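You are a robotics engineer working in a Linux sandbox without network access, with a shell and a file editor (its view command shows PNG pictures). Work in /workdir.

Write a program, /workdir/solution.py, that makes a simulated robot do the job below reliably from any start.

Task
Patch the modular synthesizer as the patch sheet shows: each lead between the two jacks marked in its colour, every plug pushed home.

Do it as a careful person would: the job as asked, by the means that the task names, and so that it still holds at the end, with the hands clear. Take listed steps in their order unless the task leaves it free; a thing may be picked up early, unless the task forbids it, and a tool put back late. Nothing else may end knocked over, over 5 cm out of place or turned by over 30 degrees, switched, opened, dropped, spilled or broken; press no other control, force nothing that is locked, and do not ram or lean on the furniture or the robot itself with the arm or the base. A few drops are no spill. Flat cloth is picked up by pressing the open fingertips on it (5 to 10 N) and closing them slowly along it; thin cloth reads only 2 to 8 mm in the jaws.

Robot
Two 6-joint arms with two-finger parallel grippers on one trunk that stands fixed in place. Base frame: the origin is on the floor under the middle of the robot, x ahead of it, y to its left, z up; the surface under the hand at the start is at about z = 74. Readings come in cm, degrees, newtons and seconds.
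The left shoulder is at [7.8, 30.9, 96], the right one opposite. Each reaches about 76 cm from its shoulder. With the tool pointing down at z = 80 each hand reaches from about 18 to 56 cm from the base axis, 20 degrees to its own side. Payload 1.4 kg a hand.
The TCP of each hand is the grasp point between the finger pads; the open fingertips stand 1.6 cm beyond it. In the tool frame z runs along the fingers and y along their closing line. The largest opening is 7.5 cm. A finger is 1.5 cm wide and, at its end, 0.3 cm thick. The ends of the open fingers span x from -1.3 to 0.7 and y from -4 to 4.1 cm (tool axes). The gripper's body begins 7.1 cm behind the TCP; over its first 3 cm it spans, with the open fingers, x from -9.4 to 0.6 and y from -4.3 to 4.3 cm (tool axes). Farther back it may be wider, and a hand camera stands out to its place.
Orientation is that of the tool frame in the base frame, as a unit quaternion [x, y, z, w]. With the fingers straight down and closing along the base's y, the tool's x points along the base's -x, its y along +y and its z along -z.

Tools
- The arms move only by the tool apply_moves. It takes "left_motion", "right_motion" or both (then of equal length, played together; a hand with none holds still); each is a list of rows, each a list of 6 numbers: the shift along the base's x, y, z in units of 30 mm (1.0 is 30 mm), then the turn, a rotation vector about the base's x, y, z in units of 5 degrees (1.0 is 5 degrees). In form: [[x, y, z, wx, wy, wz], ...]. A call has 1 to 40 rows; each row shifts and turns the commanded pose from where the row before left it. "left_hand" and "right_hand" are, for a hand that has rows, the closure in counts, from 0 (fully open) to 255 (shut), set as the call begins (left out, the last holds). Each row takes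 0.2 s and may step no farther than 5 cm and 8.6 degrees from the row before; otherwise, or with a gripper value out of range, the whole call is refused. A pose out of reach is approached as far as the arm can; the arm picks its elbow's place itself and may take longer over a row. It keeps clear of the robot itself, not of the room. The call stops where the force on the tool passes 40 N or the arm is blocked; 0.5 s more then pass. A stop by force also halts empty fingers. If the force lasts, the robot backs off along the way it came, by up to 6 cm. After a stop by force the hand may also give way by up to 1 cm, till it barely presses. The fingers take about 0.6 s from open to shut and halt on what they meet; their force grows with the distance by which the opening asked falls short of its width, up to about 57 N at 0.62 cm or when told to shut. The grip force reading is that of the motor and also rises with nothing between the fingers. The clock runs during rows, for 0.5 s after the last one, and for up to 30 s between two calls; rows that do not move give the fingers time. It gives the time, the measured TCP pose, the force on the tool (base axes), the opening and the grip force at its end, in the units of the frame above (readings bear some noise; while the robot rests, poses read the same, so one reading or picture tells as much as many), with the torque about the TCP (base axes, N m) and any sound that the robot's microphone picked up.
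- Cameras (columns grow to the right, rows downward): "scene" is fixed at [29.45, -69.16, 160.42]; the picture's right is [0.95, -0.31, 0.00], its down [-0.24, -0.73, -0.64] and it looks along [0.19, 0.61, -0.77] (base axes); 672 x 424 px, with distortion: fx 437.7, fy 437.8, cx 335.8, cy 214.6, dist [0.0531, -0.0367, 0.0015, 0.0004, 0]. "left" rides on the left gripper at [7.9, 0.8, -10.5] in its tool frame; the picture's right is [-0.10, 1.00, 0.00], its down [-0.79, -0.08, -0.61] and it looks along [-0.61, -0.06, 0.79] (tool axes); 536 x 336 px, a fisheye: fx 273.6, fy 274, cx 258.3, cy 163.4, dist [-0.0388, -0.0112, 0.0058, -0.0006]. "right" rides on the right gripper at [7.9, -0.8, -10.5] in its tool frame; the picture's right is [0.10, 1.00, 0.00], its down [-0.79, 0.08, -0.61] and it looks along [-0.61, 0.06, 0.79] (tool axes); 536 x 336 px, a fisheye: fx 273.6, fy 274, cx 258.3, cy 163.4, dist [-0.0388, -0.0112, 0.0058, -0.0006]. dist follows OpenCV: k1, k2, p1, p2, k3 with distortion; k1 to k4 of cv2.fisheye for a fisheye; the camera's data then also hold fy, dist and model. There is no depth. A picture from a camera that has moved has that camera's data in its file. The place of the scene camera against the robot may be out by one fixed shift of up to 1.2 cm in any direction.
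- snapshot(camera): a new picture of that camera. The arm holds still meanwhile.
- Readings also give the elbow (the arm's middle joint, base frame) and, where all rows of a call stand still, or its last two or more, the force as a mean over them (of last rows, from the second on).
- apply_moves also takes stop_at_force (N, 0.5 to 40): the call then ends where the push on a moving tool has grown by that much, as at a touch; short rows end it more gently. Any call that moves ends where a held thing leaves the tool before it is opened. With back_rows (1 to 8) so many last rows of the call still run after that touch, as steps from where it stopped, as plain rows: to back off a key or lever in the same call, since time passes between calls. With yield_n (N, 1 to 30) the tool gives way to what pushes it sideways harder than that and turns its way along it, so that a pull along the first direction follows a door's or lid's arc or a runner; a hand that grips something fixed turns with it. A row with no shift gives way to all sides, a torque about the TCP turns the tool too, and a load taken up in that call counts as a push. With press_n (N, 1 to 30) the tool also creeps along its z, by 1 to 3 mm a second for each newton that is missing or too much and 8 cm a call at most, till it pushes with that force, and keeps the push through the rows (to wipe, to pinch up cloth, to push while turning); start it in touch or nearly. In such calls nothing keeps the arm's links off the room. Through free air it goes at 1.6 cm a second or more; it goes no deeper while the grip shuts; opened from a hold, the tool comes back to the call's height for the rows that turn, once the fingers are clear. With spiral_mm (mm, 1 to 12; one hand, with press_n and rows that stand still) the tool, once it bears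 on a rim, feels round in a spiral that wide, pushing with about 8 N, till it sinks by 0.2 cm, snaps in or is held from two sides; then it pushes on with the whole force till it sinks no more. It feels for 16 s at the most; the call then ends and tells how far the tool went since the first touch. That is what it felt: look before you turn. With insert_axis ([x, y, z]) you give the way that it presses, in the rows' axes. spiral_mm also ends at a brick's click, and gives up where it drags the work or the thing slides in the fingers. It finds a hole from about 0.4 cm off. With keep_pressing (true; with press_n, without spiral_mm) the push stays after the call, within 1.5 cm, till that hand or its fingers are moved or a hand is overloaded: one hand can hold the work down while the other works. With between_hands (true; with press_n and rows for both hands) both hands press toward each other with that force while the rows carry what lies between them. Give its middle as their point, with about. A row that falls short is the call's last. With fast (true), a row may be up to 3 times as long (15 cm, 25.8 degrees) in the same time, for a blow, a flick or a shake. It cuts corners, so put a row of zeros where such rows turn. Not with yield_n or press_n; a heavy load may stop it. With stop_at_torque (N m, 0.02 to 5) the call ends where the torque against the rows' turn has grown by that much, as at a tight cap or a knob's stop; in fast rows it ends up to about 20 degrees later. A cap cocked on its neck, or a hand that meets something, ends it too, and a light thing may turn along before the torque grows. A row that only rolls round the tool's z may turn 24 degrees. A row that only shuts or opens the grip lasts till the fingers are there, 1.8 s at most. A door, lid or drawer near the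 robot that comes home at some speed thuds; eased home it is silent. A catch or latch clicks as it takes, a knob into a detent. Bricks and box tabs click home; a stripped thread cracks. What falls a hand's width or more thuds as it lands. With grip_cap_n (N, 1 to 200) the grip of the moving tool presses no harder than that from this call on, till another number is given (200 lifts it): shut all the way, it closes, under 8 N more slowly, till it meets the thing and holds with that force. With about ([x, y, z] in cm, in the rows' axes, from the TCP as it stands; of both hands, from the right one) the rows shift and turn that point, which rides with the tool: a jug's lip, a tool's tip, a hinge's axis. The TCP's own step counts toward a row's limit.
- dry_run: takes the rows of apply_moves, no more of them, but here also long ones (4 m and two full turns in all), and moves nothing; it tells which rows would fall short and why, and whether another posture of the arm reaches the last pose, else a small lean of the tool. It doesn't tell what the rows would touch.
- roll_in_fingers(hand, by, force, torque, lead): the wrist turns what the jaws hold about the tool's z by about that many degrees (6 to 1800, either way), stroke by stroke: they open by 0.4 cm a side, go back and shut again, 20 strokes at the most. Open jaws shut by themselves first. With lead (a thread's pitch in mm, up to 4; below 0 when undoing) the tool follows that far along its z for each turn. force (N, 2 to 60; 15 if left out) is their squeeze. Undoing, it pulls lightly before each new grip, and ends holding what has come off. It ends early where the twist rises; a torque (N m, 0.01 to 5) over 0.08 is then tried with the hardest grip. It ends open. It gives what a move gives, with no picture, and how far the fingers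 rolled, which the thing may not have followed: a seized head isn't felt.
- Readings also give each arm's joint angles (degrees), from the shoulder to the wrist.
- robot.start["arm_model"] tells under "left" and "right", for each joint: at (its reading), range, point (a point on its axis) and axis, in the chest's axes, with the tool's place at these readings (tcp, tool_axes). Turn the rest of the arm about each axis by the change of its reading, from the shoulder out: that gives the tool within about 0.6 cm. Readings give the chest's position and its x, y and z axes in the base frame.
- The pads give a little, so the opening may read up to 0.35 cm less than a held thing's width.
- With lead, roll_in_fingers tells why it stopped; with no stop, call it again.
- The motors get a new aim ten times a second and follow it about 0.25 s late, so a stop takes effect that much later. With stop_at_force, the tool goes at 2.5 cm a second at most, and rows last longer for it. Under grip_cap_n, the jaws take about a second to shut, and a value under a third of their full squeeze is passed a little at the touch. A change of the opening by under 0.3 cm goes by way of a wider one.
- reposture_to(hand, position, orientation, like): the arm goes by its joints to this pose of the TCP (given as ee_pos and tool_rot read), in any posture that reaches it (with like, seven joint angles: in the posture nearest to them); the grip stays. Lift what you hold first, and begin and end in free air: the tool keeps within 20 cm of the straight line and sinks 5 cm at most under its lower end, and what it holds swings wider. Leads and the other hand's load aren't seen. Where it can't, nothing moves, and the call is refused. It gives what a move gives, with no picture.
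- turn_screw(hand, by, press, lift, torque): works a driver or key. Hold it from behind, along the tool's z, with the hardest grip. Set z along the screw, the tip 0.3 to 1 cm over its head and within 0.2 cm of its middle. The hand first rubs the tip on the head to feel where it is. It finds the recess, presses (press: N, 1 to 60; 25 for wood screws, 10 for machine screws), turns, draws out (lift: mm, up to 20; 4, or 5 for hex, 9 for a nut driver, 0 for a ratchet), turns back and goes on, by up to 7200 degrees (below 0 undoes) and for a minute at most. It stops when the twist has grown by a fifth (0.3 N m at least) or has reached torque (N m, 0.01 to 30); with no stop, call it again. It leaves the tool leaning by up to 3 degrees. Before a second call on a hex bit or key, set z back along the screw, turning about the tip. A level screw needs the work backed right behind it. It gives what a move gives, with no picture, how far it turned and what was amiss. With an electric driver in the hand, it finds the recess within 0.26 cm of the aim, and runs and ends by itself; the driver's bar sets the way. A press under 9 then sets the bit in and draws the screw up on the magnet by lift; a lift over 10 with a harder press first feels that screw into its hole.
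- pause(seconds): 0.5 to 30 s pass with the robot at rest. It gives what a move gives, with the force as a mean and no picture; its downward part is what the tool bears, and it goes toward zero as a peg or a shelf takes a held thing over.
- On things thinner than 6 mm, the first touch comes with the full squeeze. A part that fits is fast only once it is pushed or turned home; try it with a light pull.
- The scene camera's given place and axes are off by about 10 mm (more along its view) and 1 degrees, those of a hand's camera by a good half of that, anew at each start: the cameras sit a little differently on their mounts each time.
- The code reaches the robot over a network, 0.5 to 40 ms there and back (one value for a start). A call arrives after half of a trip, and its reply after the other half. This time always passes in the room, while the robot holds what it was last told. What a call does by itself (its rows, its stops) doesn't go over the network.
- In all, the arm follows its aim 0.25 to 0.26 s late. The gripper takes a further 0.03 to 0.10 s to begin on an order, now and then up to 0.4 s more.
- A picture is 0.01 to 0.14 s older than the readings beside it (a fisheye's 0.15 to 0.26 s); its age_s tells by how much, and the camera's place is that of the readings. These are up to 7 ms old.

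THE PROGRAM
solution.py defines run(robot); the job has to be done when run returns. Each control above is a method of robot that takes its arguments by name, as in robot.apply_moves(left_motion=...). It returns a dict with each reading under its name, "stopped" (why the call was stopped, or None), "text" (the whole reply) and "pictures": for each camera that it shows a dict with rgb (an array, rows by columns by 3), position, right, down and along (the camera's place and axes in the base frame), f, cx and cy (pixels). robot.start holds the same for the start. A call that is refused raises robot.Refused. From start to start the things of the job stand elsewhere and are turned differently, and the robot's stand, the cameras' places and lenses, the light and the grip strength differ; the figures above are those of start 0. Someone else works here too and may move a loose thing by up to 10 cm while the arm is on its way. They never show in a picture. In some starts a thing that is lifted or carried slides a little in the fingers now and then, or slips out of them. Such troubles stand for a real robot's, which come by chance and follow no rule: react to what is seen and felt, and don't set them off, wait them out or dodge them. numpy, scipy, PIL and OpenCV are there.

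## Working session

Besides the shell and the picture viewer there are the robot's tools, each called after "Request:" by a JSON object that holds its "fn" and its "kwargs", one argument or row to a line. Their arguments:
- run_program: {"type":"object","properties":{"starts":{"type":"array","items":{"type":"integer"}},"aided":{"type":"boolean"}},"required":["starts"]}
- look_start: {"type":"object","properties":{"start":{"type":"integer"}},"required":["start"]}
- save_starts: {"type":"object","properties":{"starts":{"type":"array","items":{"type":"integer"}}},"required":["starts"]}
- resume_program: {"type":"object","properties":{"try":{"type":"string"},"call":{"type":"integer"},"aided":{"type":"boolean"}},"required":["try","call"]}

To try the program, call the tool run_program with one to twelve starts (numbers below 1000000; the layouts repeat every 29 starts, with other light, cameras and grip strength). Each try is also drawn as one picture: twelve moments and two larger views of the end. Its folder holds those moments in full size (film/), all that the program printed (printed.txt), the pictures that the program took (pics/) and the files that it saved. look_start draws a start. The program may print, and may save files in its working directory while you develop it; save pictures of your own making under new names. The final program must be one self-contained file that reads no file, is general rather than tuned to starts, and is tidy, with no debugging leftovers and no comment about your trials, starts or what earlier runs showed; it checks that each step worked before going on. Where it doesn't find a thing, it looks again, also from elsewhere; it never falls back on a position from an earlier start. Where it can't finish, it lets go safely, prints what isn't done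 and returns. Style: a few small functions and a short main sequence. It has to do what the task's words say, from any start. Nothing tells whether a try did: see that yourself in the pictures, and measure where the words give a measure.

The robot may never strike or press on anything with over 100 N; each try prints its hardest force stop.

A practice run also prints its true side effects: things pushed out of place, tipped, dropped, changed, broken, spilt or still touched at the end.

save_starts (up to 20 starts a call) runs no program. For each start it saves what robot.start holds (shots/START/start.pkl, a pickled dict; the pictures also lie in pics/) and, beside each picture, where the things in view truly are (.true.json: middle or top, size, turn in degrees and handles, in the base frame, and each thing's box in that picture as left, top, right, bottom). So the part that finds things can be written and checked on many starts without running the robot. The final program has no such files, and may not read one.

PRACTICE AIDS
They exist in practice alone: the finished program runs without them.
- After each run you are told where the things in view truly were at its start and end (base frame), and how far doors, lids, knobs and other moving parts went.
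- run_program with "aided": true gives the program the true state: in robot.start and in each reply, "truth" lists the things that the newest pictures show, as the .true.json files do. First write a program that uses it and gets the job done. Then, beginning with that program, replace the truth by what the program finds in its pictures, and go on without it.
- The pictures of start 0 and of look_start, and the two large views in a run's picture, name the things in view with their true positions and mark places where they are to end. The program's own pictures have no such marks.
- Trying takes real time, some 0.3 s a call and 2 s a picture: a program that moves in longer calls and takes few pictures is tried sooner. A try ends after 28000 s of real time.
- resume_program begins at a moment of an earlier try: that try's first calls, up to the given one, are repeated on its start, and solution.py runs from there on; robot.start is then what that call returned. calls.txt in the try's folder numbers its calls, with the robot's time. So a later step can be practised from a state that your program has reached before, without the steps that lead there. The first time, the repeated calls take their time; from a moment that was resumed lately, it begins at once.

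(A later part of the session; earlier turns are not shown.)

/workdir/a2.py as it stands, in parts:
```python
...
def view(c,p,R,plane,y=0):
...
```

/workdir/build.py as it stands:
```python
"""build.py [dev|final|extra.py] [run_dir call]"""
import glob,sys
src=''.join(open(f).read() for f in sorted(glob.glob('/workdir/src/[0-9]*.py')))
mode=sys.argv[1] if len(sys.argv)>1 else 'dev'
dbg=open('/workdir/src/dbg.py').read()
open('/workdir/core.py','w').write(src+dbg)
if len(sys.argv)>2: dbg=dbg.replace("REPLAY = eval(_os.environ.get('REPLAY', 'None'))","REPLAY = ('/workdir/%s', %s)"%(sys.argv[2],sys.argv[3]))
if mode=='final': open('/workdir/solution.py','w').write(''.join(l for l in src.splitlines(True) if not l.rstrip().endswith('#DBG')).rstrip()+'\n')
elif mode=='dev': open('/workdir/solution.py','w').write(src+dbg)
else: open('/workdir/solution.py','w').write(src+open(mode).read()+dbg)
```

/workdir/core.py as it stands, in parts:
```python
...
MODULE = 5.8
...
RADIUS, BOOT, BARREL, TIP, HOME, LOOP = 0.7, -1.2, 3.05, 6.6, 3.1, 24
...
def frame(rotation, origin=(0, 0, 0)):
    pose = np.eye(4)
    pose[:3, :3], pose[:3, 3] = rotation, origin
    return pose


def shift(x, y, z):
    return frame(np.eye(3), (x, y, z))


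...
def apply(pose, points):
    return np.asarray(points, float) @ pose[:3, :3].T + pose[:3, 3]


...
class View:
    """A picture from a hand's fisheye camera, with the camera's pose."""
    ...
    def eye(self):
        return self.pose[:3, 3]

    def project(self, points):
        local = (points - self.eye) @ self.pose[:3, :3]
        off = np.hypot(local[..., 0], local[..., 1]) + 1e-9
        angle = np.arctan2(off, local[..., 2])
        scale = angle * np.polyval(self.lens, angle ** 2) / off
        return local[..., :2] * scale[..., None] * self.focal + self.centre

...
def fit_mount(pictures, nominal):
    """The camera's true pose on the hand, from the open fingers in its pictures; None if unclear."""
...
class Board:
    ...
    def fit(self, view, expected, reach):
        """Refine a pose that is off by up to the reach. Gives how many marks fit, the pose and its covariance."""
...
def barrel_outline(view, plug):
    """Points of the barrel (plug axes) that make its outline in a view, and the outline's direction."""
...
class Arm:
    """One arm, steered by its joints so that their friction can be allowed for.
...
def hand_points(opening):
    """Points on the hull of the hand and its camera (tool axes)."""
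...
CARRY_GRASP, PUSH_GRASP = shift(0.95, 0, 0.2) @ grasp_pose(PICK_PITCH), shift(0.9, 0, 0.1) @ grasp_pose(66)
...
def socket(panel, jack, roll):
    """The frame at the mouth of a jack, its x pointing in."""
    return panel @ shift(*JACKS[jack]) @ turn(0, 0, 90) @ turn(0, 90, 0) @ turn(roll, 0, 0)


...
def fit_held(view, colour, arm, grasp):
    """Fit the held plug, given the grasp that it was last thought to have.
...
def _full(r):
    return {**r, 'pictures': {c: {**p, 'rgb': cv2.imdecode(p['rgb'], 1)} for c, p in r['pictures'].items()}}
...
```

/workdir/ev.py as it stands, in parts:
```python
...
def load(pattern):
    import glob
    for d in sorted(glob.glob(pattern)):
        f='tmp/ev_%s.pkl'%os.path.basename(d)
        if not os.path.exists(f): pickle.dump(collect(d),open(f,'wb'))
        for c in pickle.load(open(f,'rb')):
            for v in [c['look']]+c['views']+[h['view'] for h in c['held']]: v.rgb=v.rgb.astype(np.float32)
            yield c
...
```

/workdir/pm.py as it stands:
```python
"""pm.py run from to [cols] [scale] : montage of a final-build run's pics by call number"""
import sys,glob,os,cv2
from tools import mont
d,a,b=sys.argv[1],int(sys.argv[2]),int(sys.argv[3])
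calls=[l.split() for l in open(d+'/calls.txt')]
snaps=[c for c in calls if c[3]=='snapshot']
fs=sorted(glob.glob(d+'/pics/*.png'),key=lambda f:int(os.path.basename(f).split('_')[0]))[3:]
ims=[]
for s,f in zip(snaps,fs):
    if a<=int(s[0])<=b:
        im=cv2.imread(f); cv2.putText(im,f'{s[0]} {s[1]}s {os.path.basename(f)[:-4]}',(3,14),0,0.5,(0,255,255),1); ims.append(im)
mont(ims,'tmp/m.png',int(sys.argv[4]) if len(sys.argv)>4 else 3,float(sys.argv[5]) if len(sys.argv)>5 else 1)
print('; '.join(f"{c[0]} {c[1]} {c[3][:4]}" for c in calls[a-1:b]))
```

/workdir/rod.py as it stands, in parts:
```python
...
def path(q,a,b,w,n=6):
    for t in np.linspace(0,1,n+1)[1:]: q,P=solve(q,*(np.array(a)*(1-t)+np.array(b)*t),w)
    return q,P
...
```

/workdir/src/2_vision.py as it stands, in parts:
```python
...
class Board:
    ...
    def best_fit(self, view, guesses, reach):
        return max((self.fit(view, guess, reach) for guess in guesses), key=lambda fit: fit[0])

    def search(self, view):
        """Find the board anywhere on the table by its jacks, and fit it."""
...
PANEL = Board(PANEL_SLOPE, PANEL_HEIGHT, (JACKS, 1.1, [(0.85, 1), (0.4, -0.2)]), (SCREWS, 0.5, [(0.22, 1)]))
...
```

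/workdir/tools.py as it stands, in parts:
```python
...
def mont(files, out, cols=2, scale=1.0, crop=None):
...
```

View /workdir/tmp/z.png

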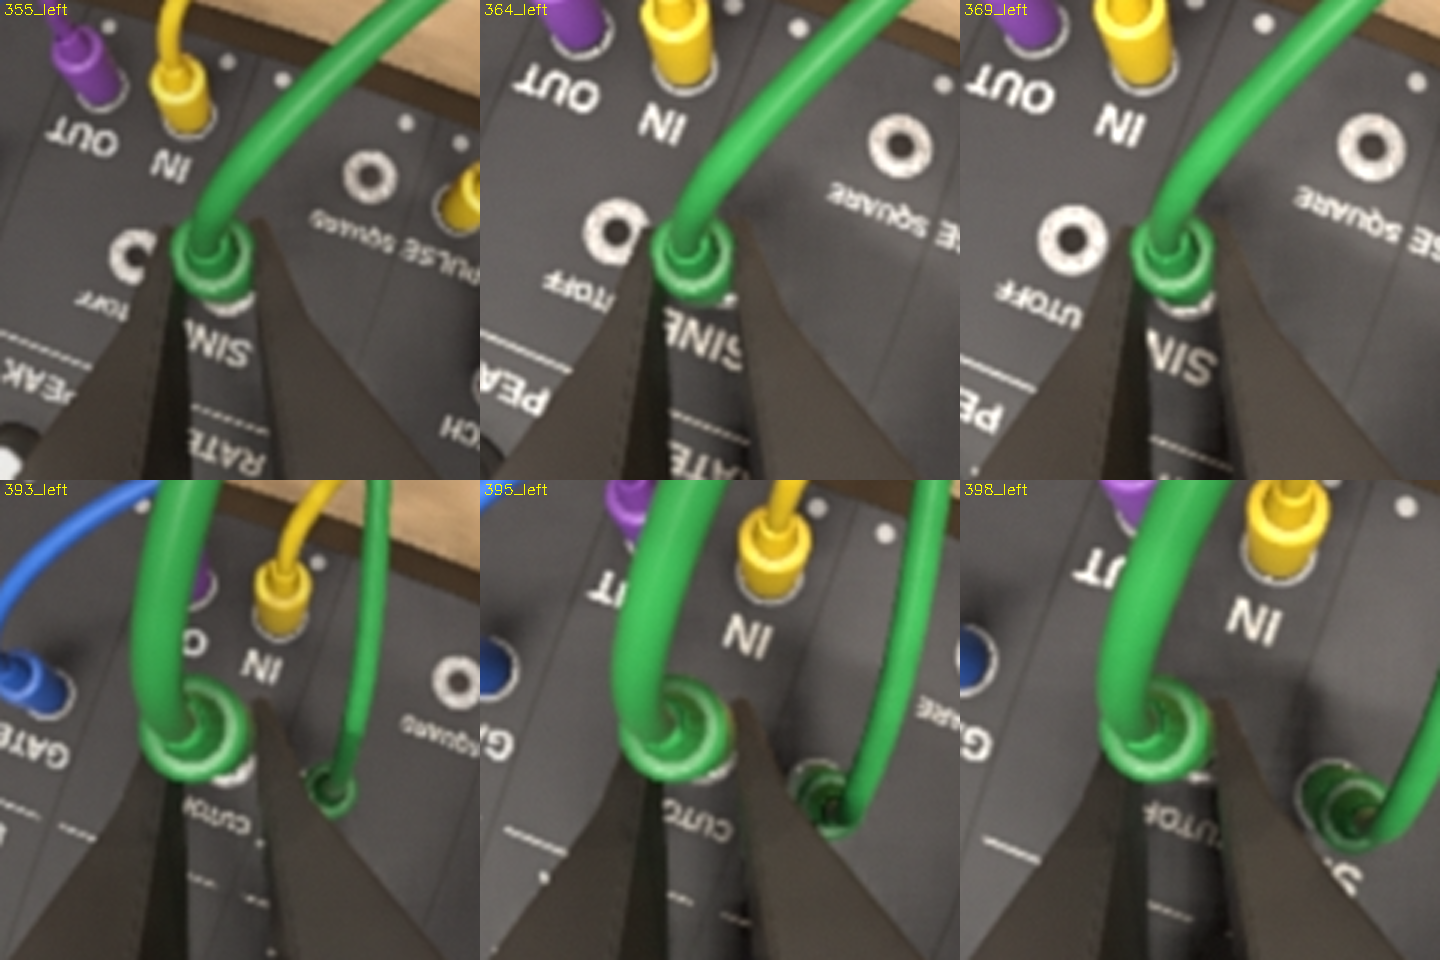

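View /workdir/tmp/m.png

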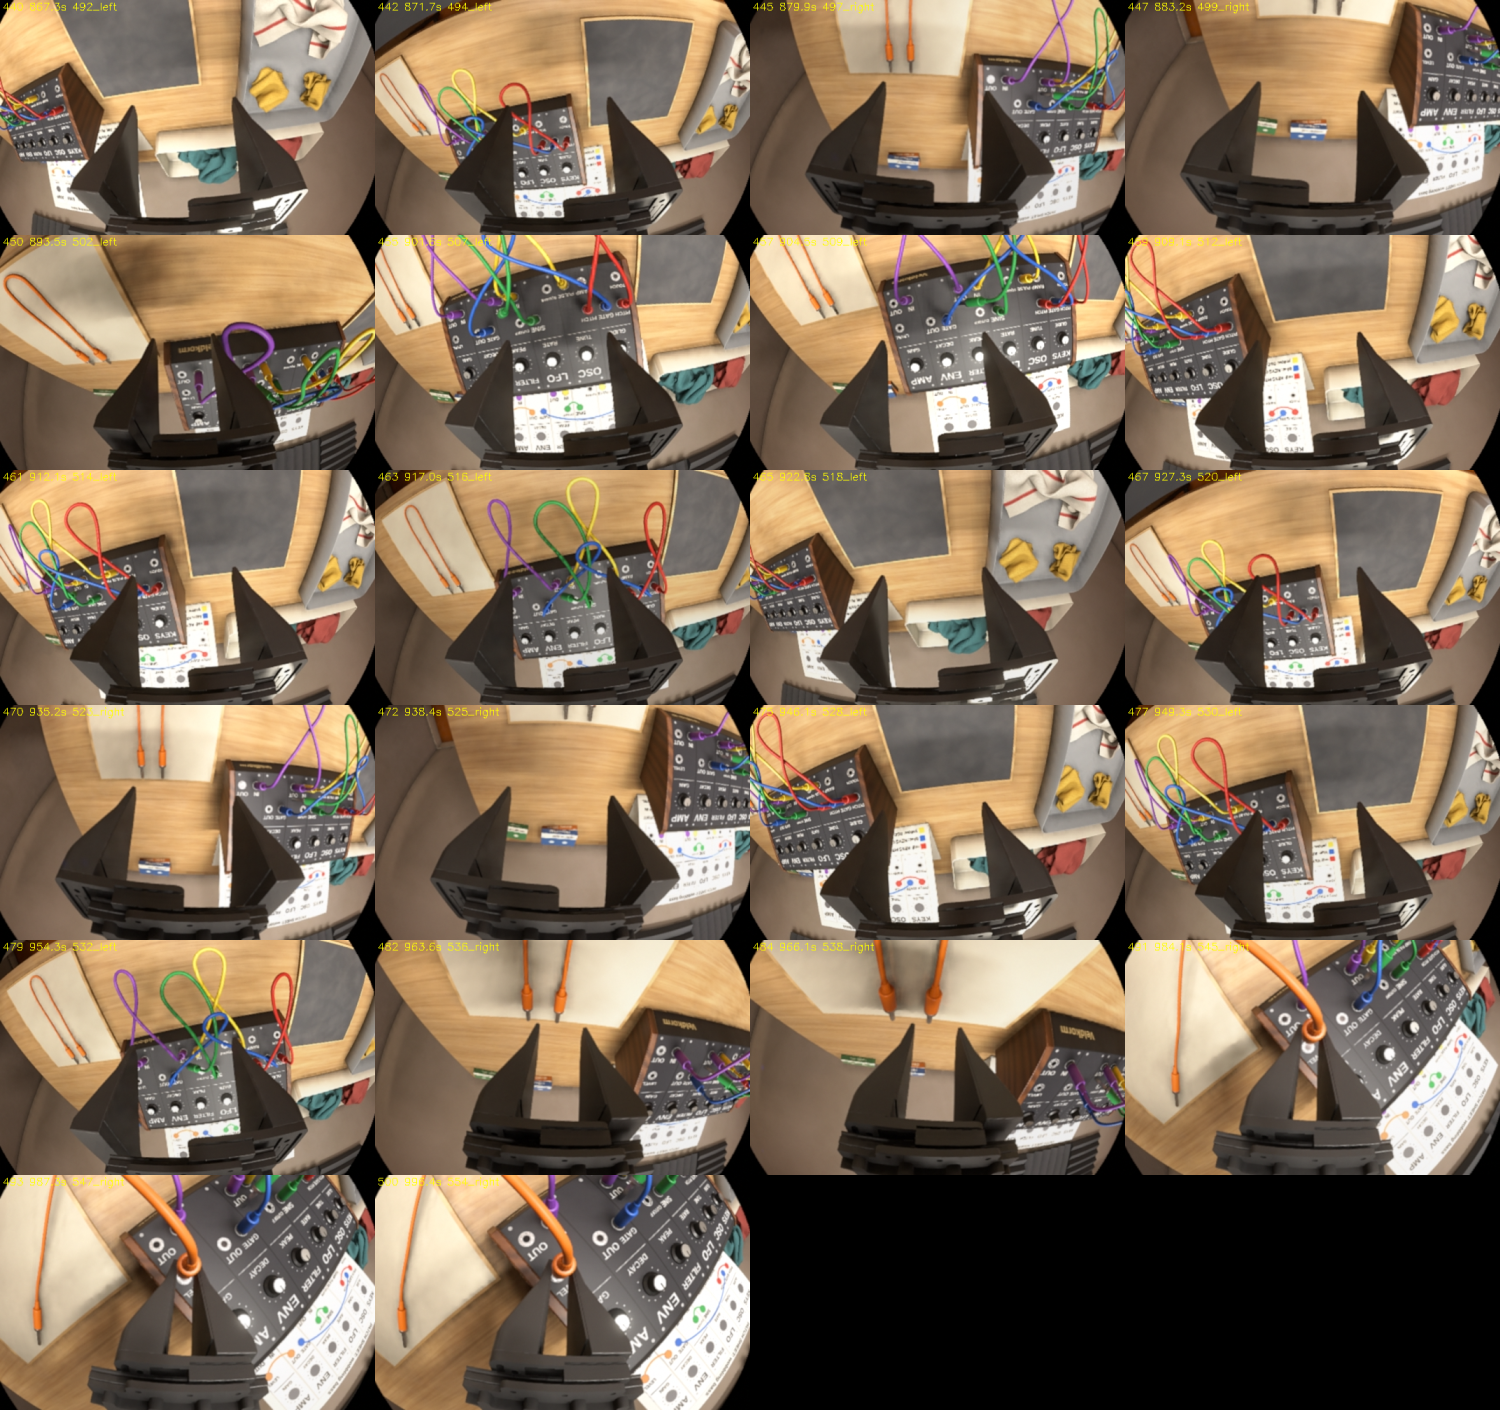

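```bash
cd /workdir && cat > t80.py <<'E'
"""t80.py run side colour picnums... : in-hand fit on a final-build run's pics"""
import sys,glob,os,json
import core
from core import *
core.dbg=lambda *a,**k:None
def pic(d,n,side):
    p=json.load(open(f'{d}/pics/{n:03d}_{side}.json')); p['rgb']=cv2.imread(f'{d}/pics/{n:03d}_{side}.png')[:,:,::-1].copy(); return p
def nominal(side):
    s=1 if side=='left' else -1
    R=np.array([[-0.10*s,1,0],[-0.79,-0.08*s,-0.61],[-0.61,-0.06*s,0.79]]).T
    return frame(Rotation.from_matrix(R).as_matrix(),(7.9,0.8*s,-10.5))
def mount_of(d,side):
    import pickle
    ns=sorted(int(os.path.basename(f).split('_')[0]) for f in glob.glob(f'{d}/pics/*_{side}.png'))
    rec=pickle.load(open('runs/033_start259/rec.pkl','rb'))
    class R: start=core._full(rec[0][2])
    nom=Arm(R,side).mount
    return fit_mount([pic(d,n,side) for n in ns[:2]],nom)
class Fake:
    pose=np.eye(4); width=1.27
def draw(view,fit):
    pts=view.project(apply(fit.pose,barrel_outline(view,fit.pose)[0])); im=cv2.resize(view.rgb[90:220,200:330,::-1].astype(np.uint8),None,fx=3.5,fy=3.5,interpolation=cv2.INTER_CUBIC)
    for p in pts: cv2.circle(im,tuple(((p-(200,90)+.5)*3.5).astype(int).tolist()),1,(255,255,255),-1)
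    t=view.project(apply(fit.pose,(TIP,0,0))); cv2.circle(im,tuple(((t-(200,90)+.5)*3.5).astype(int).tolist()),3,(0,0,255),-1)
    return im
if __name__=='__main__':
    d,side,colour=sys.argv[1:4]; m=mount_of(d,side); g=CARRY_GRASP; ims=[]
    for n in map(int,sys.argv[4:]):
        v=View(pic(d,n,side),m); f=fit_held(v,colour,Fake,g); s=inv(f.pose)
        print(n,'share %.2f close %.2f'%(f.share,f.closeness),s[:3,3].round(2),'pitch %.1f'%np.degrees(np.arcsin(s[0,2])))
        if f.share>.5: g=s
        ims.append(draw(v,f))
    from tools import mont
    mont(ims,'tmp/z.png',3)
E
python3 build.py dev; python3 t80.py runs/034_start307 left green 393 395 398; cp tmp/z.png tmp/z1.png; python3 pm.py runs/034_start307 490 560 4 0.7
```

```text
393 share 0.82 close 0.69 [2.76 0.09 0.89] pitch 51.4
395 share 0.76 close 0.72 [2.75 0.15 0.9 ] pitch 51.6
398 share 0.78 close 0.67 [2.75 0.09 0.9 ] pitch 51.7
490 984.1 appl; 491 984.1 snap; 492 987.3 appl; 493 987.3 snap; 494 990.0 appl; 495 991.3 appl; 496 992.4 appl; 497 993.6 appl; 498 994.7 appl; 499 996.4 appl; 500 996.4 snap; 501 999.2 appl; 502 1000.7 appl; 503 1003.4 appl; 504 1004.9 appl; 505 1006.5 appl; 506 1009.0 appl; 507 1009.7 repo; 508 1014.2 appl; 509 1017.8 appl; 510 1017.8 snap; 511 1020.7 appl; 512 1020.7 snap; 513 1025.2 appl; 514 1025.2 snap; 515 1028.3 appl; 516 1028.3 snap; 517 1033.3 appl; 518 1033.4 snap; 519 1038.8 appl; 520 1038.8 snap; 521 1042.9 appl; 522 1042.9 snap; 523 1046.1 appl; 524 1050.4 appl; 525 1050.4 snap; 526 1055.0 appl; 527 1062.3 appl; 528 1063.8 paus; 529 1063.8 snap; 530 1066.0 appl; 531 1066.0 snap; 532 1068.9 appl; 533 1070.4 appl; 534 1071.9 appl; 535 1080.6 appl; 536 1083.7 appl; 537 1083.7 snap; 538 1086.9 appl; 539 1087.6 repo; 540 1096.2 appl; 541 1098.1 appl; 542 1099.8 appl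; 543 1101.3 appl; 544 1104.2 appl; 545 1105.0 repo; 546 1108.9 appl; 547 1108.9 snap; 548 1111.7 appl; 549 1111.7 snap; 550 1116.0 appl; 551 1116.0 snap; 552 1118.9 appl; 553 1119.0 snap; 554 1122.6 appl; 555 1122.6 snap; 556 1128.2 appl; 557 1128.2 snap; 558 1132.6 appl; 559 1132.6 snap; 560 1136.0 appl
```

View /workdir/tmp/z1.png

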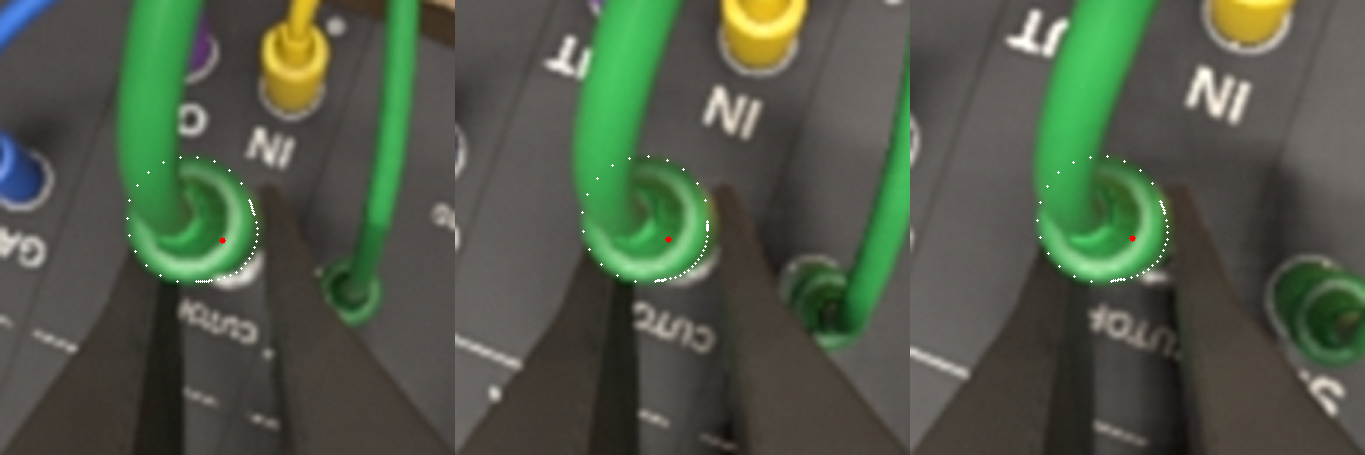

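View /workdir/tmp/m.png

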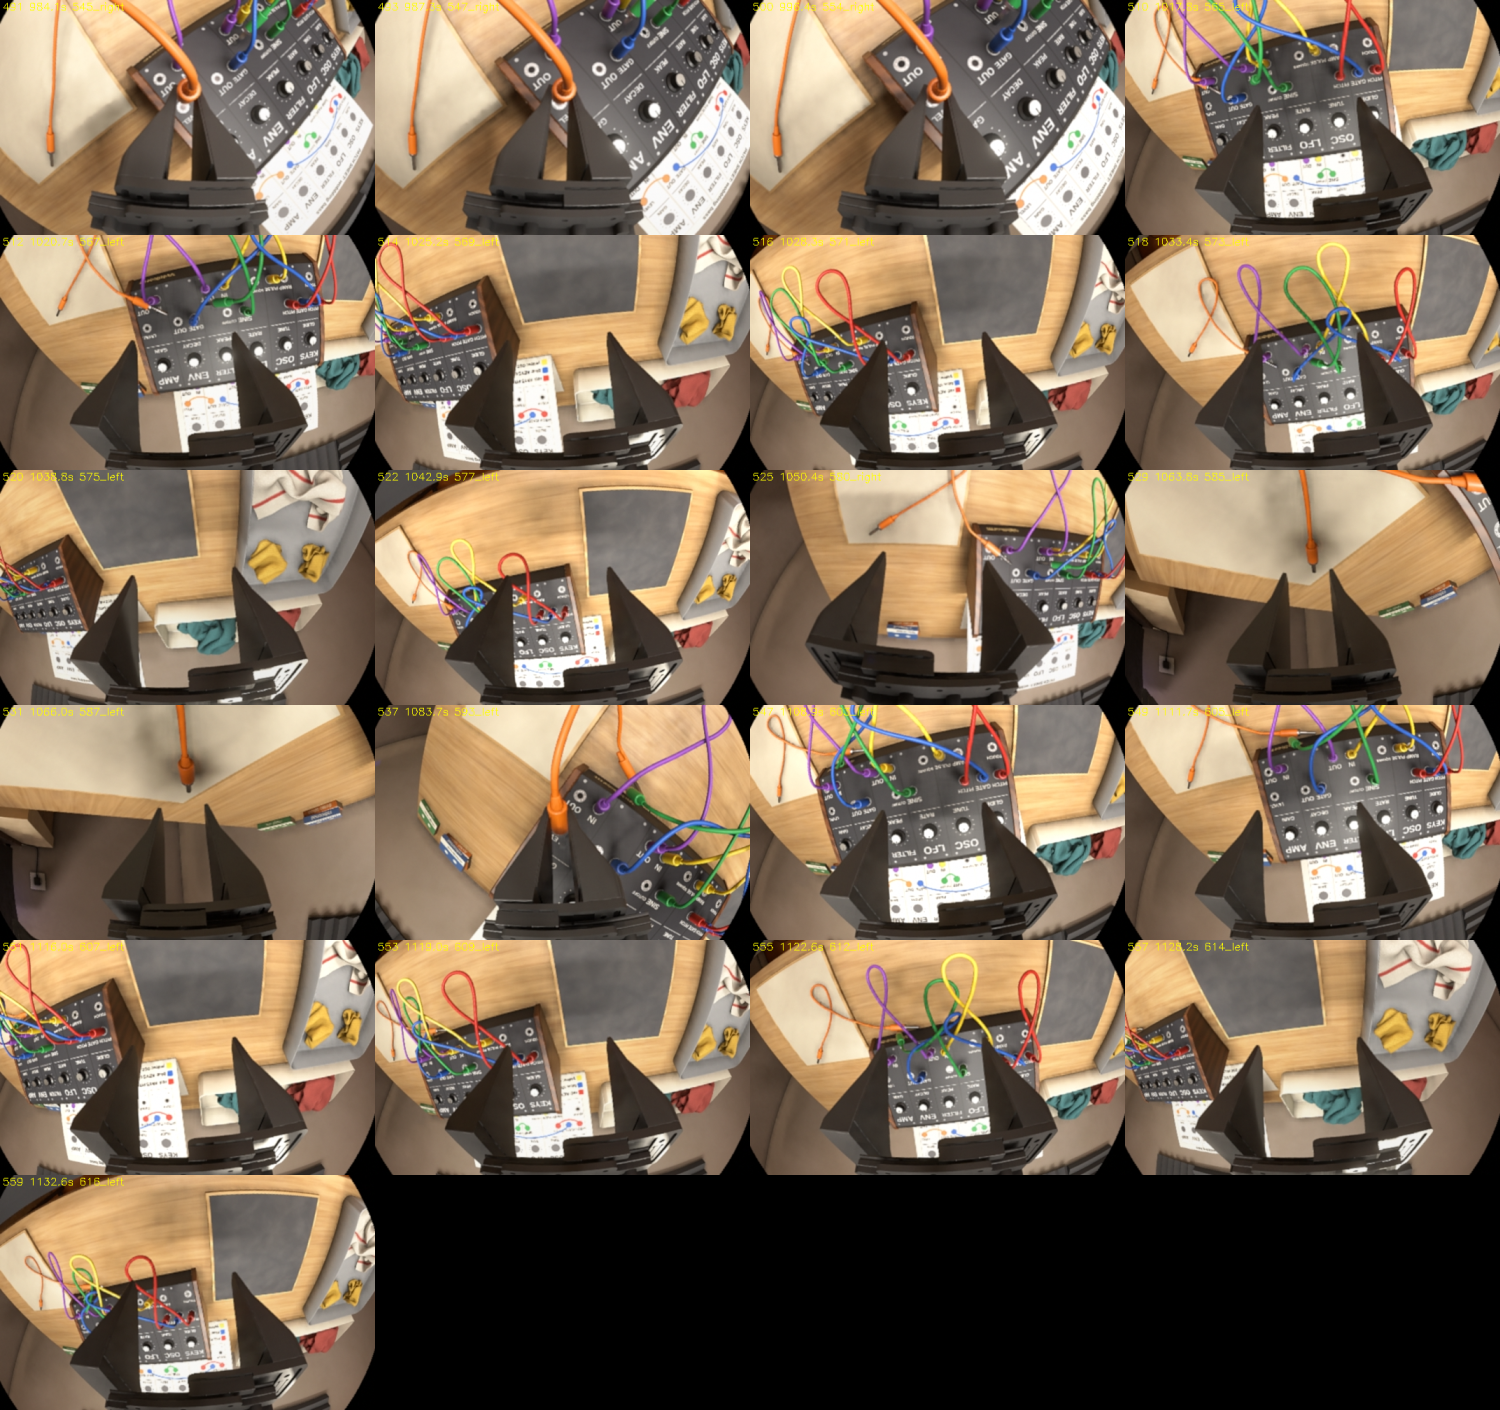

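```bash
cd /workdir && python3 t80.py runs/034_start307 right orange 545 547 554; cat > t81.py <<'E'
"""t81.py run side colour jack picnums: tip in jack from a final-build run's pics"""
from t80 import *
import pickle
d,side,colour,jack=sys.argv[1:5]; m=mount_of(d,side); g=CARRY_GRASP; seen=None
for n in map(int,sys.argv[5:]):
    p=pic(d,n,side); cam=frame(Rotation.from_matrix(np.transpose([p[k] for k in('right','down','along')])).as_matrix(),p['position'])
    v=View(p,cam)
    if seen is None:
        c,seen,_=PANEL.search(v)
    c,seen,_=PANEL.best_fit(v,[seen@shift(x,0,0) for x in (0,-MODULE,MODULE)],2)
    tool=cam@inv(m); f=fit_held(View(p,m),colour,Fake,g); s=inv(f.pose); g=s
    mouth=socket(seen,int(jack),0); pl=inv(mouth)@tool@f.pose
    print(n,c,'grasp',s[:3,3].round(2),'%.1f'%np.degrees(np.arcsin(s[0,2])),'tip',apply(pl,(TIP,0,0)).round(2),'axis',pl[:3,0].round(2),'tcp',(inv(mouth)@tool)[:3,3].round(2),'cam',np.round(p['position'],2), 'fingers depth %.2f'%apply(inv(mouth)@tool,hand_points(1.3))[:,0].max())
E
python3 t81.py runs/034_start307 right orange 15 545 547 554;  python3 t81.py runs/034_start307 left green 12 393 395 398
```

```text
545 share 0.92 close 0.77 [1.9  0.03 0.92] pitch 52.1
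547 share 0.92 close 0.74 [1.91 0.05 0.91] pitch 51.7
554 share 0.88 close 0.70 [1.9  0.04 0.92] pitch 52.0
545 0 grasp [1.9  0.03 0.92] 52.1 tip [-11.52  -4.41  -4.67] axis [ 0.99  0.12 -0.01] tcp [-16.1   -5.6   -3.96] cam [ 40.72  -5.02 103.14] fingers depth -12.65
547 0 grasp [1.91 0.05 0.91] 51.7 tip [-7.71 -6.05 -3.44] axis [ 0.99  0.1  -0.03] tcp [-12.29  -7.14  -2.66] cam [ 43.18  -4.71 100.24] fingers depth -8.84
554 0 grasp [1.9  0.04 0.92] 52.0 tip [-5.87 -6.41 -3.31] axis [ 0.99  0.11 -0.01] tcp [-10.45  -7.57  -2.58] cam [44.31 -4.58 98.76] fingers depth -6.97
393 18 grasp [2.76 0.09 0.89] 51.4 tip [-6.95  0.23  0.11] axis [ 1.   -0.01 -0.04] tcp [-10.75   0.74   1.04] cam [ 40.    12.94 102.99] fingers depth -7.94
395 17 grasp [2.75 0.15 0.9 ] 51.6 tip [-2.53 -0.12 -0.12] axis [ 1.   -0.01  0.06] tcp [-6.41  0.45  0.41] cam [41.   12.27 98.34] fingers depth -4.50
398 20 grasp [2.75 0.09 0.9 ] 51.7 tip [-0.34 -0.52  0.07] axis [ 1.   -0.    0.06] tcp [-4.23 -0.06  0.63] cam [42.44 12.2  96.62] fingers depth -2.35
```

View /workdir/tmp/z.png

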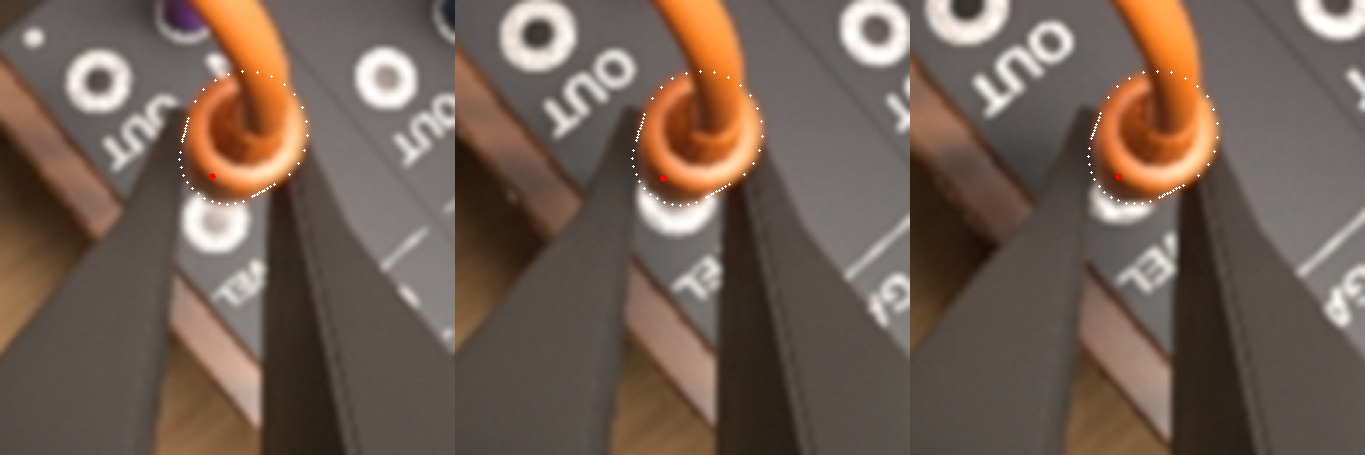

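```bash
cd /workdir && grep -n "DBG" src/*.py | cut -c1-230; sed -n 1,60p src/7_job.py
```

```text
src/2_vision.py:117:    dbg("mount", hand[:3, 3], rotation_vector(hand), good.reshape(2, -1).mean(1))  #DBG
src/2_vision.py:205:    dbg("sheet", count, sheet[:3, 3], paper, hue.round(), saturation * value, np.median(around / paper, axis=(1, 2)))  #DBG
src/3_plugs.py:47:        dbg("spot", colour, best.max(), fit.share, places[row, column], heading(plug[:, 0]))  #DBG
src/3_plugs.py:120:    view.fit = (view.project(apply(plug, points)), edges, weight, miss, score, excess)  #DBG
src/4_arm.py:33:        self.force = force  #DBG
src/4_arm.py:53:        dbg("  errors", self.side, errors, "miss", miss, "chi", miss @ trust @ miss)  #DBG
src/4_arm.py:130:        dbg("  move", self.side, len(rows), self.pose[:3, 3], "err", (self.pose - poses[-1])[:3, 3], rotation_vector(self.pose @ inv(poses[-1])), "dq", goal - start, "qerr", self.joints - goal, "F", self.force, "w
src/4_arm.py:137:            dbg("  trim", miss, (self.aim - self.joints)[3:5])  #DBG
src/5_bench.py:38:        dbg("panel", self.panel[:3, 3], heading(self.level[:, 0]), panel=self.panel)  #DBG
src/5_bench.py:51:        dbg("  marks", count)  #DBG
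src/5_bench.py:136:    for view in views: dbg("lookout", "all", bench.busy.side, 0, v=view)  #DBG
src/5_bench.py:141:    dbg("places", {colour: [apply(inv(bench.level), plug[:3, 3])[:2].round().tolist() for plug in plugs] for colour, plugs in bench.places.items()})  #DBG
src/6_fetch.py:44:        dbg("lookout", colour, bench.busy.side, len(spots), v=view)  #DBG
src/6_fetch.py:84:                _WAY[id(way[0])] = (roll, round(yaw))  #DBG
src/6_fetch.py:86:    dbg("plan", apply(inv(bench.level), plug[:3, 3]), heading(plug[:, 0]), [(round(cost), arm.side, int(jack), roll, _WAY[id(poses)]) for cost, (arm, jack, roll), poses, _ in options])  #DBG
src/6_fetch.py:94:    dbg("flanks", *(sample(leads, view.project(apply(plug, flank * (1, side, 1)))).mean() for side in (1, -1)))  #DBG
src/6_fetch.py:105:        dbg("plug", share, plug[:3, 3], difference(plug, lying(plug))[3:], heading(plug[:, 0]), v=view, plug=plug, tool=arm.pose, colour=colour)  #DBG
src/6_fetch.py:154:                        dbg("relay", arm.side, "margin", margin, "along", along, "yaw", yaw, "roll", roll, "pitch", pitch, "twist", twist, spot[:3, 3], heading(spot[:, 0]))  #DBG
src/6_fetch.py:179:    dbg("laid", share, difference(plug, spot), v=view, tool=arm.pose, plug=plug, colour=colour, width=arm.width)  #DBG
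src/7_job.py:26:    grasp = inv(plug) @ arm.pose  #DBG
src/7_job.py:27:    dbg("held", share, view.located, arm.width, grasp[:3, 3], np.degrees(np.arcsin(grasp[0, [2, 1]])), "tip", apply(inv(socket(view.panel, jack, roll)) @ plug, (TIP, 0, 0)), v=view, tool=arm.pose, plug=plug, colour
src/7_job.py:52:        dbg("stir", force, tip)  #DBG
src/7_job.py:62:            dbg("try" if depth > -2 else "poise", lean)  #DBG
src/7_job.py:120:    dbg("regrip", difference(arm.pose @ inv(PUSH_GRASP), seated(mouth, depth)))  #DBG
src/7_job.py:128:        dbg("push", force, arm.snapped, difference(arm.pose @ inv(PUSH_GRASP), seated(mouth, depth)), arm.force, arm.width)  #DBG
src/7_job.py:143:    dbg("reach_for", view.located, v=view)  #DBG
src/7_job.py:180:    dbg("twist", arm.side, rolls, twist)  #DBG
src/7_job.py:187:        dbg("  twisted", arm.width, difference(arm.pose, poses[-1]), arm.force)  #DBG
src/7_job.py:227:            dbg("HOME", colour, jack)  #DBG
src/7_job.py:248:            dbg("TROUBLE", trouble)  #DBG
src/7_job.py:252:            dbg("TROUBLE", trouble)  #DBG
src/7_job.py:265:    for view in views: dbg("final", v=view)  #DBG
src/7_job.py:268:        dbg("  seen", colour, jack, np.array(scores))  #DBG
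src/7_job.py:270:            dbg("CHECK", colour, jack, "gone")  #DBG


# ---------------------------------------------------------------- plugging in

def fit_held(view, colour, arm, grasp):
    """Fit the held plug, given the grasp that it was last thought to have.

    It is seen almost end-on, so many guesses are tried. One that has ridden up between the fingers is likely to point down.
    """
    def merit(fit):
        seen = inv(fit.pose) @ arm.pose
        tilt = np.degrees(np.arcsin(seen[0, 2])) - PICK_PITCH - 20 * np.clip(0.95 - seen[2, 3], 0, 0.7)
        return fit.closeness - 0.03 * abs(max(tilt, -7)) - 0.09 * min((seen - grasp)[0, 3] ** 2, 2)

    guesses = [arm.pose @ inv(CARRY_GRASP) @ shift((CARRY_GRASP - grasp)[0, 3] + along, 0, 0) @ turn(0, tilt, 0)
               for along, tilt in product((-0.9, 0, 0.9), (-26, -21, -16, -11, -7, -3, 0, 3, 6, 10, 14))]
    return max((fit_plug(view, colour, guess, spread(1, 0.08, 0.3, 0.5, 0.7, 1), 0.6, arm, pale=True) for guess in guesses), key=merit)


def watch_plug(bench, arm, colour, jack, roll, held=None):
    """See how the plug sits in the hand and where the jack's mouth is. What is hidden is taken to be as it last was."""
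    if not arm.holds_plug():
        raise Trouble(f"the {colour} plug has slipped out")
    view = bench.look(arm)
    plug, _, share, _ = fit_held(view, colour, arm, CARRY_GRASP if held is None else inv(held))
    grasp = inv(plug) @ arm.pose  #DBG
    dbg("held", share, view.located, arm.width, grasp[:3, 3], np.degrees(np.arcsin(grasp[0, [2, 1]])), "tip", apply(inv(socket(view.panel, jack, roll)) @ plug, (TIP, 0, 0)), v=view, tool=arm.pose, plug=plug, colour=colour, width=arm.width)  #DBG
    if held is None and (share < 0.5 or not view.located):
        raise Trouble(f"the {colour} plug and its jack are not in sight")
    return inv(arm.pose) @ plug if held is None or share > 0.6 else held, socket(view.panel, jack, roll)


def tip_in(mouth, arm, held):
    """Where the held plug's tip is in a jack: its depth, and how far off the axis it is either way."""
    return apply(inv(mouth) @ arm.pose @ held, (TIP, 0, 0))


def has_entered(tip, rim):
    """Whether a tip is in its jack, given how deep the rim seems to be."""
    return norm(tip[1:]) < 0.8 and tip[0] > max(rim + 0.5, 0.4) + 0.2 * ramp(norm(tip[1:]), 0.2, 0.4)


def feel_for_hole(arm, mouth, held):
    """Lean the tip on the jack's rim and stir it, steering it toward the middle, until it sinks."""
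    tip, lean = tip_in(mouth, arm, held), np.array([5.0, 0, 0])
    goal, sunk = arm.solve(shift(*mouth[:3, :3] @ ((tip[0] + 0.8, 0, 0) - tip)) @ arm.pose), tip[0] + 0.6
    for force in (2.5, 3.2, 4):
        lean += (0.5, *np.clip(-4 * tip[1:], -1.5, 1.5))
        stir = [lean + (0, force * np.cos(angle), force * np.sin(angle)) for angle in np.arange(8) * np.pi / 4] + [lean]
        arm.aim_at(*(goal + arm.bias + arm.spring(goal, mouth[:3, 3], mouth[:3, :3] @ push) for push in stir), pace=4)
        tip = tip_in(mouth, arm, held)
        dbg("stir", force, tip)  #DBG
        if tip[0] > sunk:
            return


def poise(bench, arm, mouth, held, depth):
    """The tool that holds a plug so far from its jack, leaning it no more than the knobs and the arm's reach demand."""
    for lean in range(0, 15, 2):
        tool, deeper = (seated(mouth, depth + further, lean) @ inv(held) for further in (0, 2))
```

```bash
cd /workdir && cat > t82.py <<'E'
from t80 import *
d='runs/034_start307'
for side,colour,ns in (('left','green',(393,395,398)),('right','orange',(545,547,554))):
    m=mount_of(d,side)
    print(m.round(2))
    for w in (1.15,1.22,1.27,1.33):
        Fake.width=w
        for n in ns:
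            f=fit_held(View(pic(d,n,side),m),colour,Fake,CARRY_GRASP); s=inv(f.pose)
            print(w,n,'share %.2f close %.2f'%(f.share,f.closeness),s[:3,3].round(2),'pitch %.1f'%np.degrees(np.arcsin(s[0,2])))
E
python3 t82.py; cat runs/034_start307/pics/393_left.json; cat runs/034_start307/pics/000_left.json; diff runs/034_start307/solution.py final_034.py
```

```text
[[ -0.1   -0.79  -0.6    8.47]
 [  0.99  -0.08  -0.06   0.73]
 [  0.    -0.61   0.79 -10.31]
 [  0.     0.     0.     1.  ]]
1.15 393 share 0.81 close 0.70 [2.77 0.1  0.89] pitch 51.4
1.15 395 share 0.68 close 0.49 [0.84 0.15 1.06] pitch 48.3
1.15 398 share 0.68 close 0.41 [0.87 0.13 1.05] pitch 48.2
1.22 393 share 0.81 close 0.69 [2.77 0.1  0.88] pitch 51.4
1.22 395 share 0.66 close 0.47 [0.82 0.15 1.07] pitch 48.2
1.22 398 share 0.80 close 0.66 [2.76 0.09 0.9 ] pitch 51.7
1.27 393 share 0.82 close 0.69 [2.76 0.09 0.89] pitch 51.4
1.27 395 share 0.68 close 0.47 [0.78 0.15 1.08] pitch 48.2
1.27 398 share 0.67 close 0.41 [0.8  0.12 1.07] pitch 48.2
1.33 393 share 0.71 close 0.50 [0.75 0.13 1.07] pitch 48.2
1.33 395 share 0.68 close 0.50 [0.77 0.15 1.08] pitch 48.2
1.33 398 share 0.65 close 0.42 [0.73 0.12 1.08] pitch 48.2
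[[  0.1   -0.78  -0.61   7.46]
 [  1.     0.08   0.06  -1.04]
 [  0.    -0.62   0.79 -10.54]
 [  0.     0.     0.     1.  ]]
1.15 545 share 0.92 close 0.57 [-0.   -0.02  1.25] pitch 47.9
1.15 547 share 0.93 close 0.58 [-0.08 -0.01  1.24] pitch 47.8
1.15 554 share 0.93 close 0.53 [-0.16 -0.03  1.27] pitch 47.9
1.22 545 share 0.87 close 0.58 [ 0.02 -0.03  1.25] pitch 47.9
1.22 547 share 0.93 close 0.57 [-0.08 -0.01  1.24] pitch 47.8
1.22 554 share 0.87 close 0.71 [1.9  0.03 0.92] pitch 52.1
1.27 545 share 0.92 close 0.77 [1.9  0.03 0.92] pitch 52.1
1.27 547 share 0.93 close 0.60 [-0.11 -0.01  1.24] pitch 47.8
1.27 554 share 0.88 close 0.70 [1.9  0.04 0.92] pitch 52.0
1.33 545 share 0.77 close 0.58 [ 0.03 -0.03  1.25] pitch 47.8
1.33 547 share 0.86 close 0.59 [-0.1  -0.01  1.24] pitch 47.8
1.33 554 share 0.88 close 0.70 [1.9  0.04 0.92] pitch 52.0
{"position": [40.0, 12.94, 102.99], "right": [-0.3818, 0.8987, -0.2156], "down": [0.7517, 0.4377, 0.4934], "along": [0.5379, 0.0263, -0.8426], "f": 273.6, "cx": 258.3, "cy": 163.4, "fy": 274.0, "dist": [-0.0388, -0.0112, 0.0058, -0.0006], "model": "fisheye", "age_s": 0.194}{"position": [15.45, 50.71, 112.29], "right": [0.0903, 0.9959, 0.008], "down": [0.7874, -0.0763, 0.6118], "along": [0.6098, -0.049, -0.791], "f": 273.6, "cx": 258.3, "cy": 163.4, "fy": 274.0, "dist": [-0.0388, -0.0112, 0.0058, -0.0006], "model": "fisheye", "age_s": 0.193}
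```

```bash
cd /workdir; cat t62.py; echo ------; cat t76.py; echo ------; cat t77.py; ls -la tmp/*.pkl
```

```text
"""dataset of picks and in-hand views with truth -> tmp/held.pkl"""
from core import *
import core,sys,glob,pickle,re
np.set_printoptions(suppress=True,linewidth=200,precision=2)
out=[]
for d in sys.argv[1:]:
    log,rec=load_run(d); L=open(d+'/dbg.txt').read()
    panel=[l[2]['panel'] for l in log if l[0]=='panel'][-1]
    T={l[1]:l[2] for l in log if l[0]=='truth'}
    def truth(n):
        while n not in T and n>0: n-=1
        return T[n]
    # offset of my frame from home plugs
    offs=[]
    for m in re.finditer(r'\[(\d+)\] HOME (\w+) (\d+)',L):
        c=apply(seated(socket(panel,int(m[3]),0),HOME),(2.7,0,0))
        ts=[np.array(t['centre']) for t in truth(int(m[1])+1) if t['name']==m[2]+' plug']
        if ts:
            t=min(ts,key=lambda t:norm(t-c))
            if norm(t-c)<2.5: offs.append(np.r_[t-c,c])
    O=np.array(offs); mid=O[:,3:].mean(0); ang=-np.polyfit(O[:,4],O[:,0],1)[0]
    W=shift(*mid+O[:,:3].mean(0))@turn(0,0,np.degrees(ang))@shift(*-mid); off=O[:,:3].mean(0)
    cur=None
    for l in log:
        if l[0]=='plug':
            e=l[2]; c=apply(W@e['plug'],(2.7,0,0))
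            ts=[t for t in truth(l[1]) if t['name']==e['colour']+' plug']
            t=min(ts,key=lambda t:norm(t['centre']-c)) if ts else None
            if t and norm(t['centre']-c)>3: t=None
            if cur is None or cur['held'] or l[1]-cur['picks'][-1]['n']>2: cur=dict(d=d,colour=e['colour'],picks=[],held=[],panel=panel,W=W); out.append(cur)
            cur['picks'].append(dict(n=l[1],e=e,t=t,after=[[x for x in truth(l[1]+k) if x['name']==e['colour']+' plug'] for k in (1,2,3)]))
        if l[0]=='held' and cur:
            e=l[2]; c=apply(W@e['plug'],(2.7,0,0))
            ts=[t for t in truth(l[1]) if t['name']==e['colour']+' plug']
            t=min(ts,key=lambda t:norm(t['centre']-c)) if ts else None
            if t and norm(t['centre']-c)>3: t=None
            cur['held'].append(dict(n=l[1],e=e,t=t,pic=core._full(rec[e['v']['call']][2])['pictures'][e['v']['cam']]))
            if len(cur['held'])==1:
                n=cur['picks'][-1]['n']; s=e['v']['cam']
                class R: start=core._full(rec[0][2])
                a=Arm(R,s); a.read(rec[n-1][2]); m=re.findall(r'\[(\d+)\] +errors %s \[([^\]]*)\]'%s,L); a.errors=np.array([[float(x) for x in r.split()] for k,r in m if int(k)<=n][-1])
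                a.read(rec[n+3][2]); cur['grip']=a.pose
                for p in cur['picks']: p['pic']=core._full(rec[p['e']['v']['call']][2])['pictures'][s]
out=[o for o in out if o['held']]
pickle.dump(out,open('tmp/held.pkl','wb')); print(len(out))
------
from t65 import *
import t65
from multiprocessing import Pool
def new(view,colour,arm,prior,state):
    p,_,s,_=fit_held(view,colour,arm,CARRY_GRASP if state is None else inv(state))
    if state is not None and s<=.6: return s,arm.pose@state,state
    return s,p,inv(arm.pose)@p
def tl(o):
    q=true_held(o,o['held'][0]); return 0 if q is None else abs(params(q,o['held'][0]['e']['tool'])[2]-48.3)
ALL=pickle.load(open('tmp/held_old.pkl','rb'))+pickle.load(open('tmp/held32.pkl','rb'))
ALL=[o for i,o in enumerate(ALL) if tl(o)>1.8 or i%8==0]
def half(k):
    t65.D[:]=ALL[k::2]; return evaluate(new,'new',show=1,views=2)
R=sum(Pool(2).map(half,(0,1)),[]); pickle.dump(R,open('tmp/new.pkl','wb'))
for r in sorted(R,key=lambda r:r[4])[:14]+[r for r in R if r[13]<44]: print(r[:4],np.array(r[4:14]).round(2))
------
import pickle,numpy as np
np.set_printoptions(suppress=True,linewidth=200,precision=2)
R=pickle.load(open('tmp/new.pkl','rb')); A=np.array([r[3:] for r in R]); ok=np.array([not(r[0]=='030_start41' and r[2]>560) for r in R])
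for lab,k in (('level',ok&(A[:,10]<51)),('tilted',ok&(A[:,10]>=51))):
    x,z=A[k,2],A[k,4]; print('%-6s n=%3d share %.2f depth err %.2f+-%.2f >.45:%3d <-.6:%3d | z err %.2f+-%.2f >.3:%3d >.5:%3d'%(lab,k.sum(),A[k,1].mean(),x.mean(),x.std(),(x>.45).sum(),(x<-.6).sum(),z.mean(),z.std(),(abs(z)>.3).sum(),(abs(z)>.5).sum()))
for r,a,o in zip(R,A,ok):
    if o and (a[2]>.35 or a[2]<-.5 or abs(a[4])>.45): print('%-13s %-7s %4d'%r[:3],'s%.2f'%a[1],'tip',a[2:5].round(1),'est',a[5:8].round(1),'true',a[8:11].round(1))
-rw-r--r-- 1 agent agent    5950197 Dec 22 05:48 tmp/V.pkl
-rw-r--r-- 1 agent agent   10728381 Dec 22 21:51 tmp/cands.pkl
-rw-r--r-- 1 agent agent   41658620 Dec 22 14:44 tmp/ev_021_start29.pkl
-rw-r--r-- 1 agent agent   40577063 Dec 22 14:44 tmp/ev_021_start30.pkl
-rw-r--r-- 1 agent agent   42200578 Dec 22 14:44 tmp/ev_021_start32.pkl
-rw-r--r-- 1 agent agent   45986186 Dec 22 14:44 tmp/ev_021_start33.pkl
-rw-r--r-- 1 agent agent   40035911 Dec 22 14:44 tmp/ev_023_start31.pkl
-rw-r--r-- 1 agent agent   40577122 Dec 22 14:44 tmp/ev_023_start35.pkl
-rw-r--r-- 1 agent agent   53563004 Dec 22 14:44 tmp/ev_023_start36.pkl
-rw-r--r-- 1 agent agent   38953660 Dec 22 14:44 tmp/ev_023_start42.pkl
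-rw-r--r-- 1 agent agent   54641024 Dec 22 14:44 tmp/ev_023_start46.pkl
-rw-r--r-- 1 agent agent   50856314 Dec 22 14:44 tmp/ev_023_start68.pkl
-rw-r--r-- 1 agent agent  435558630 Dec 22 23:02 tmp/held.pkl
-rw-r--r-- 1 agent agent  435558630 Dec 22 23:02 tmp/held32.pkl
-rw-r--r-- 1 agent agent 1038445321 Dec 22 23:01 tmp/held_old.pkl
-rw-r--r-- 1 agent agent      40741 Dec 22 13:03 tmp/log.pkl
-rw-r--r-- 1 agent agent   25397911 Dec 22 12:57 tmp/lookouts.pkl
-rw-r--r-- 1 agent agent      45199 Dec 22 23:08 tmp/new.pkl
-rw-r--r-- 1 agent agent     201069 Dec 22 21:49 tmp/old.pkl
-rw-r--r-- 1 agent agent       1406 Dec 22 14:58 tmp/panels.pkl
-rw-r--r-- 1 agent agent    2433038 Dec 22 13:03 tmp/rec.pkl
-rw-r--r-- 1 agent agent     100003 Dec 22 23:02 tmp/rows73.pkl
-rw-r--r-- 1 agent agent     148470 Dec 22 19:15 tmp/spots.pkl
-rw-r--r-- 1 agent agent      43028 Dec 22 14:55 tmp/t44.pkl
-rw-r--r-- 1 agent agent      44398 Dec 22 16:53 tmp/t49.pkl
-rw-r--r-- 1 agent agent     146460 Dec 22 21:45 tmp/t61.pkl
```

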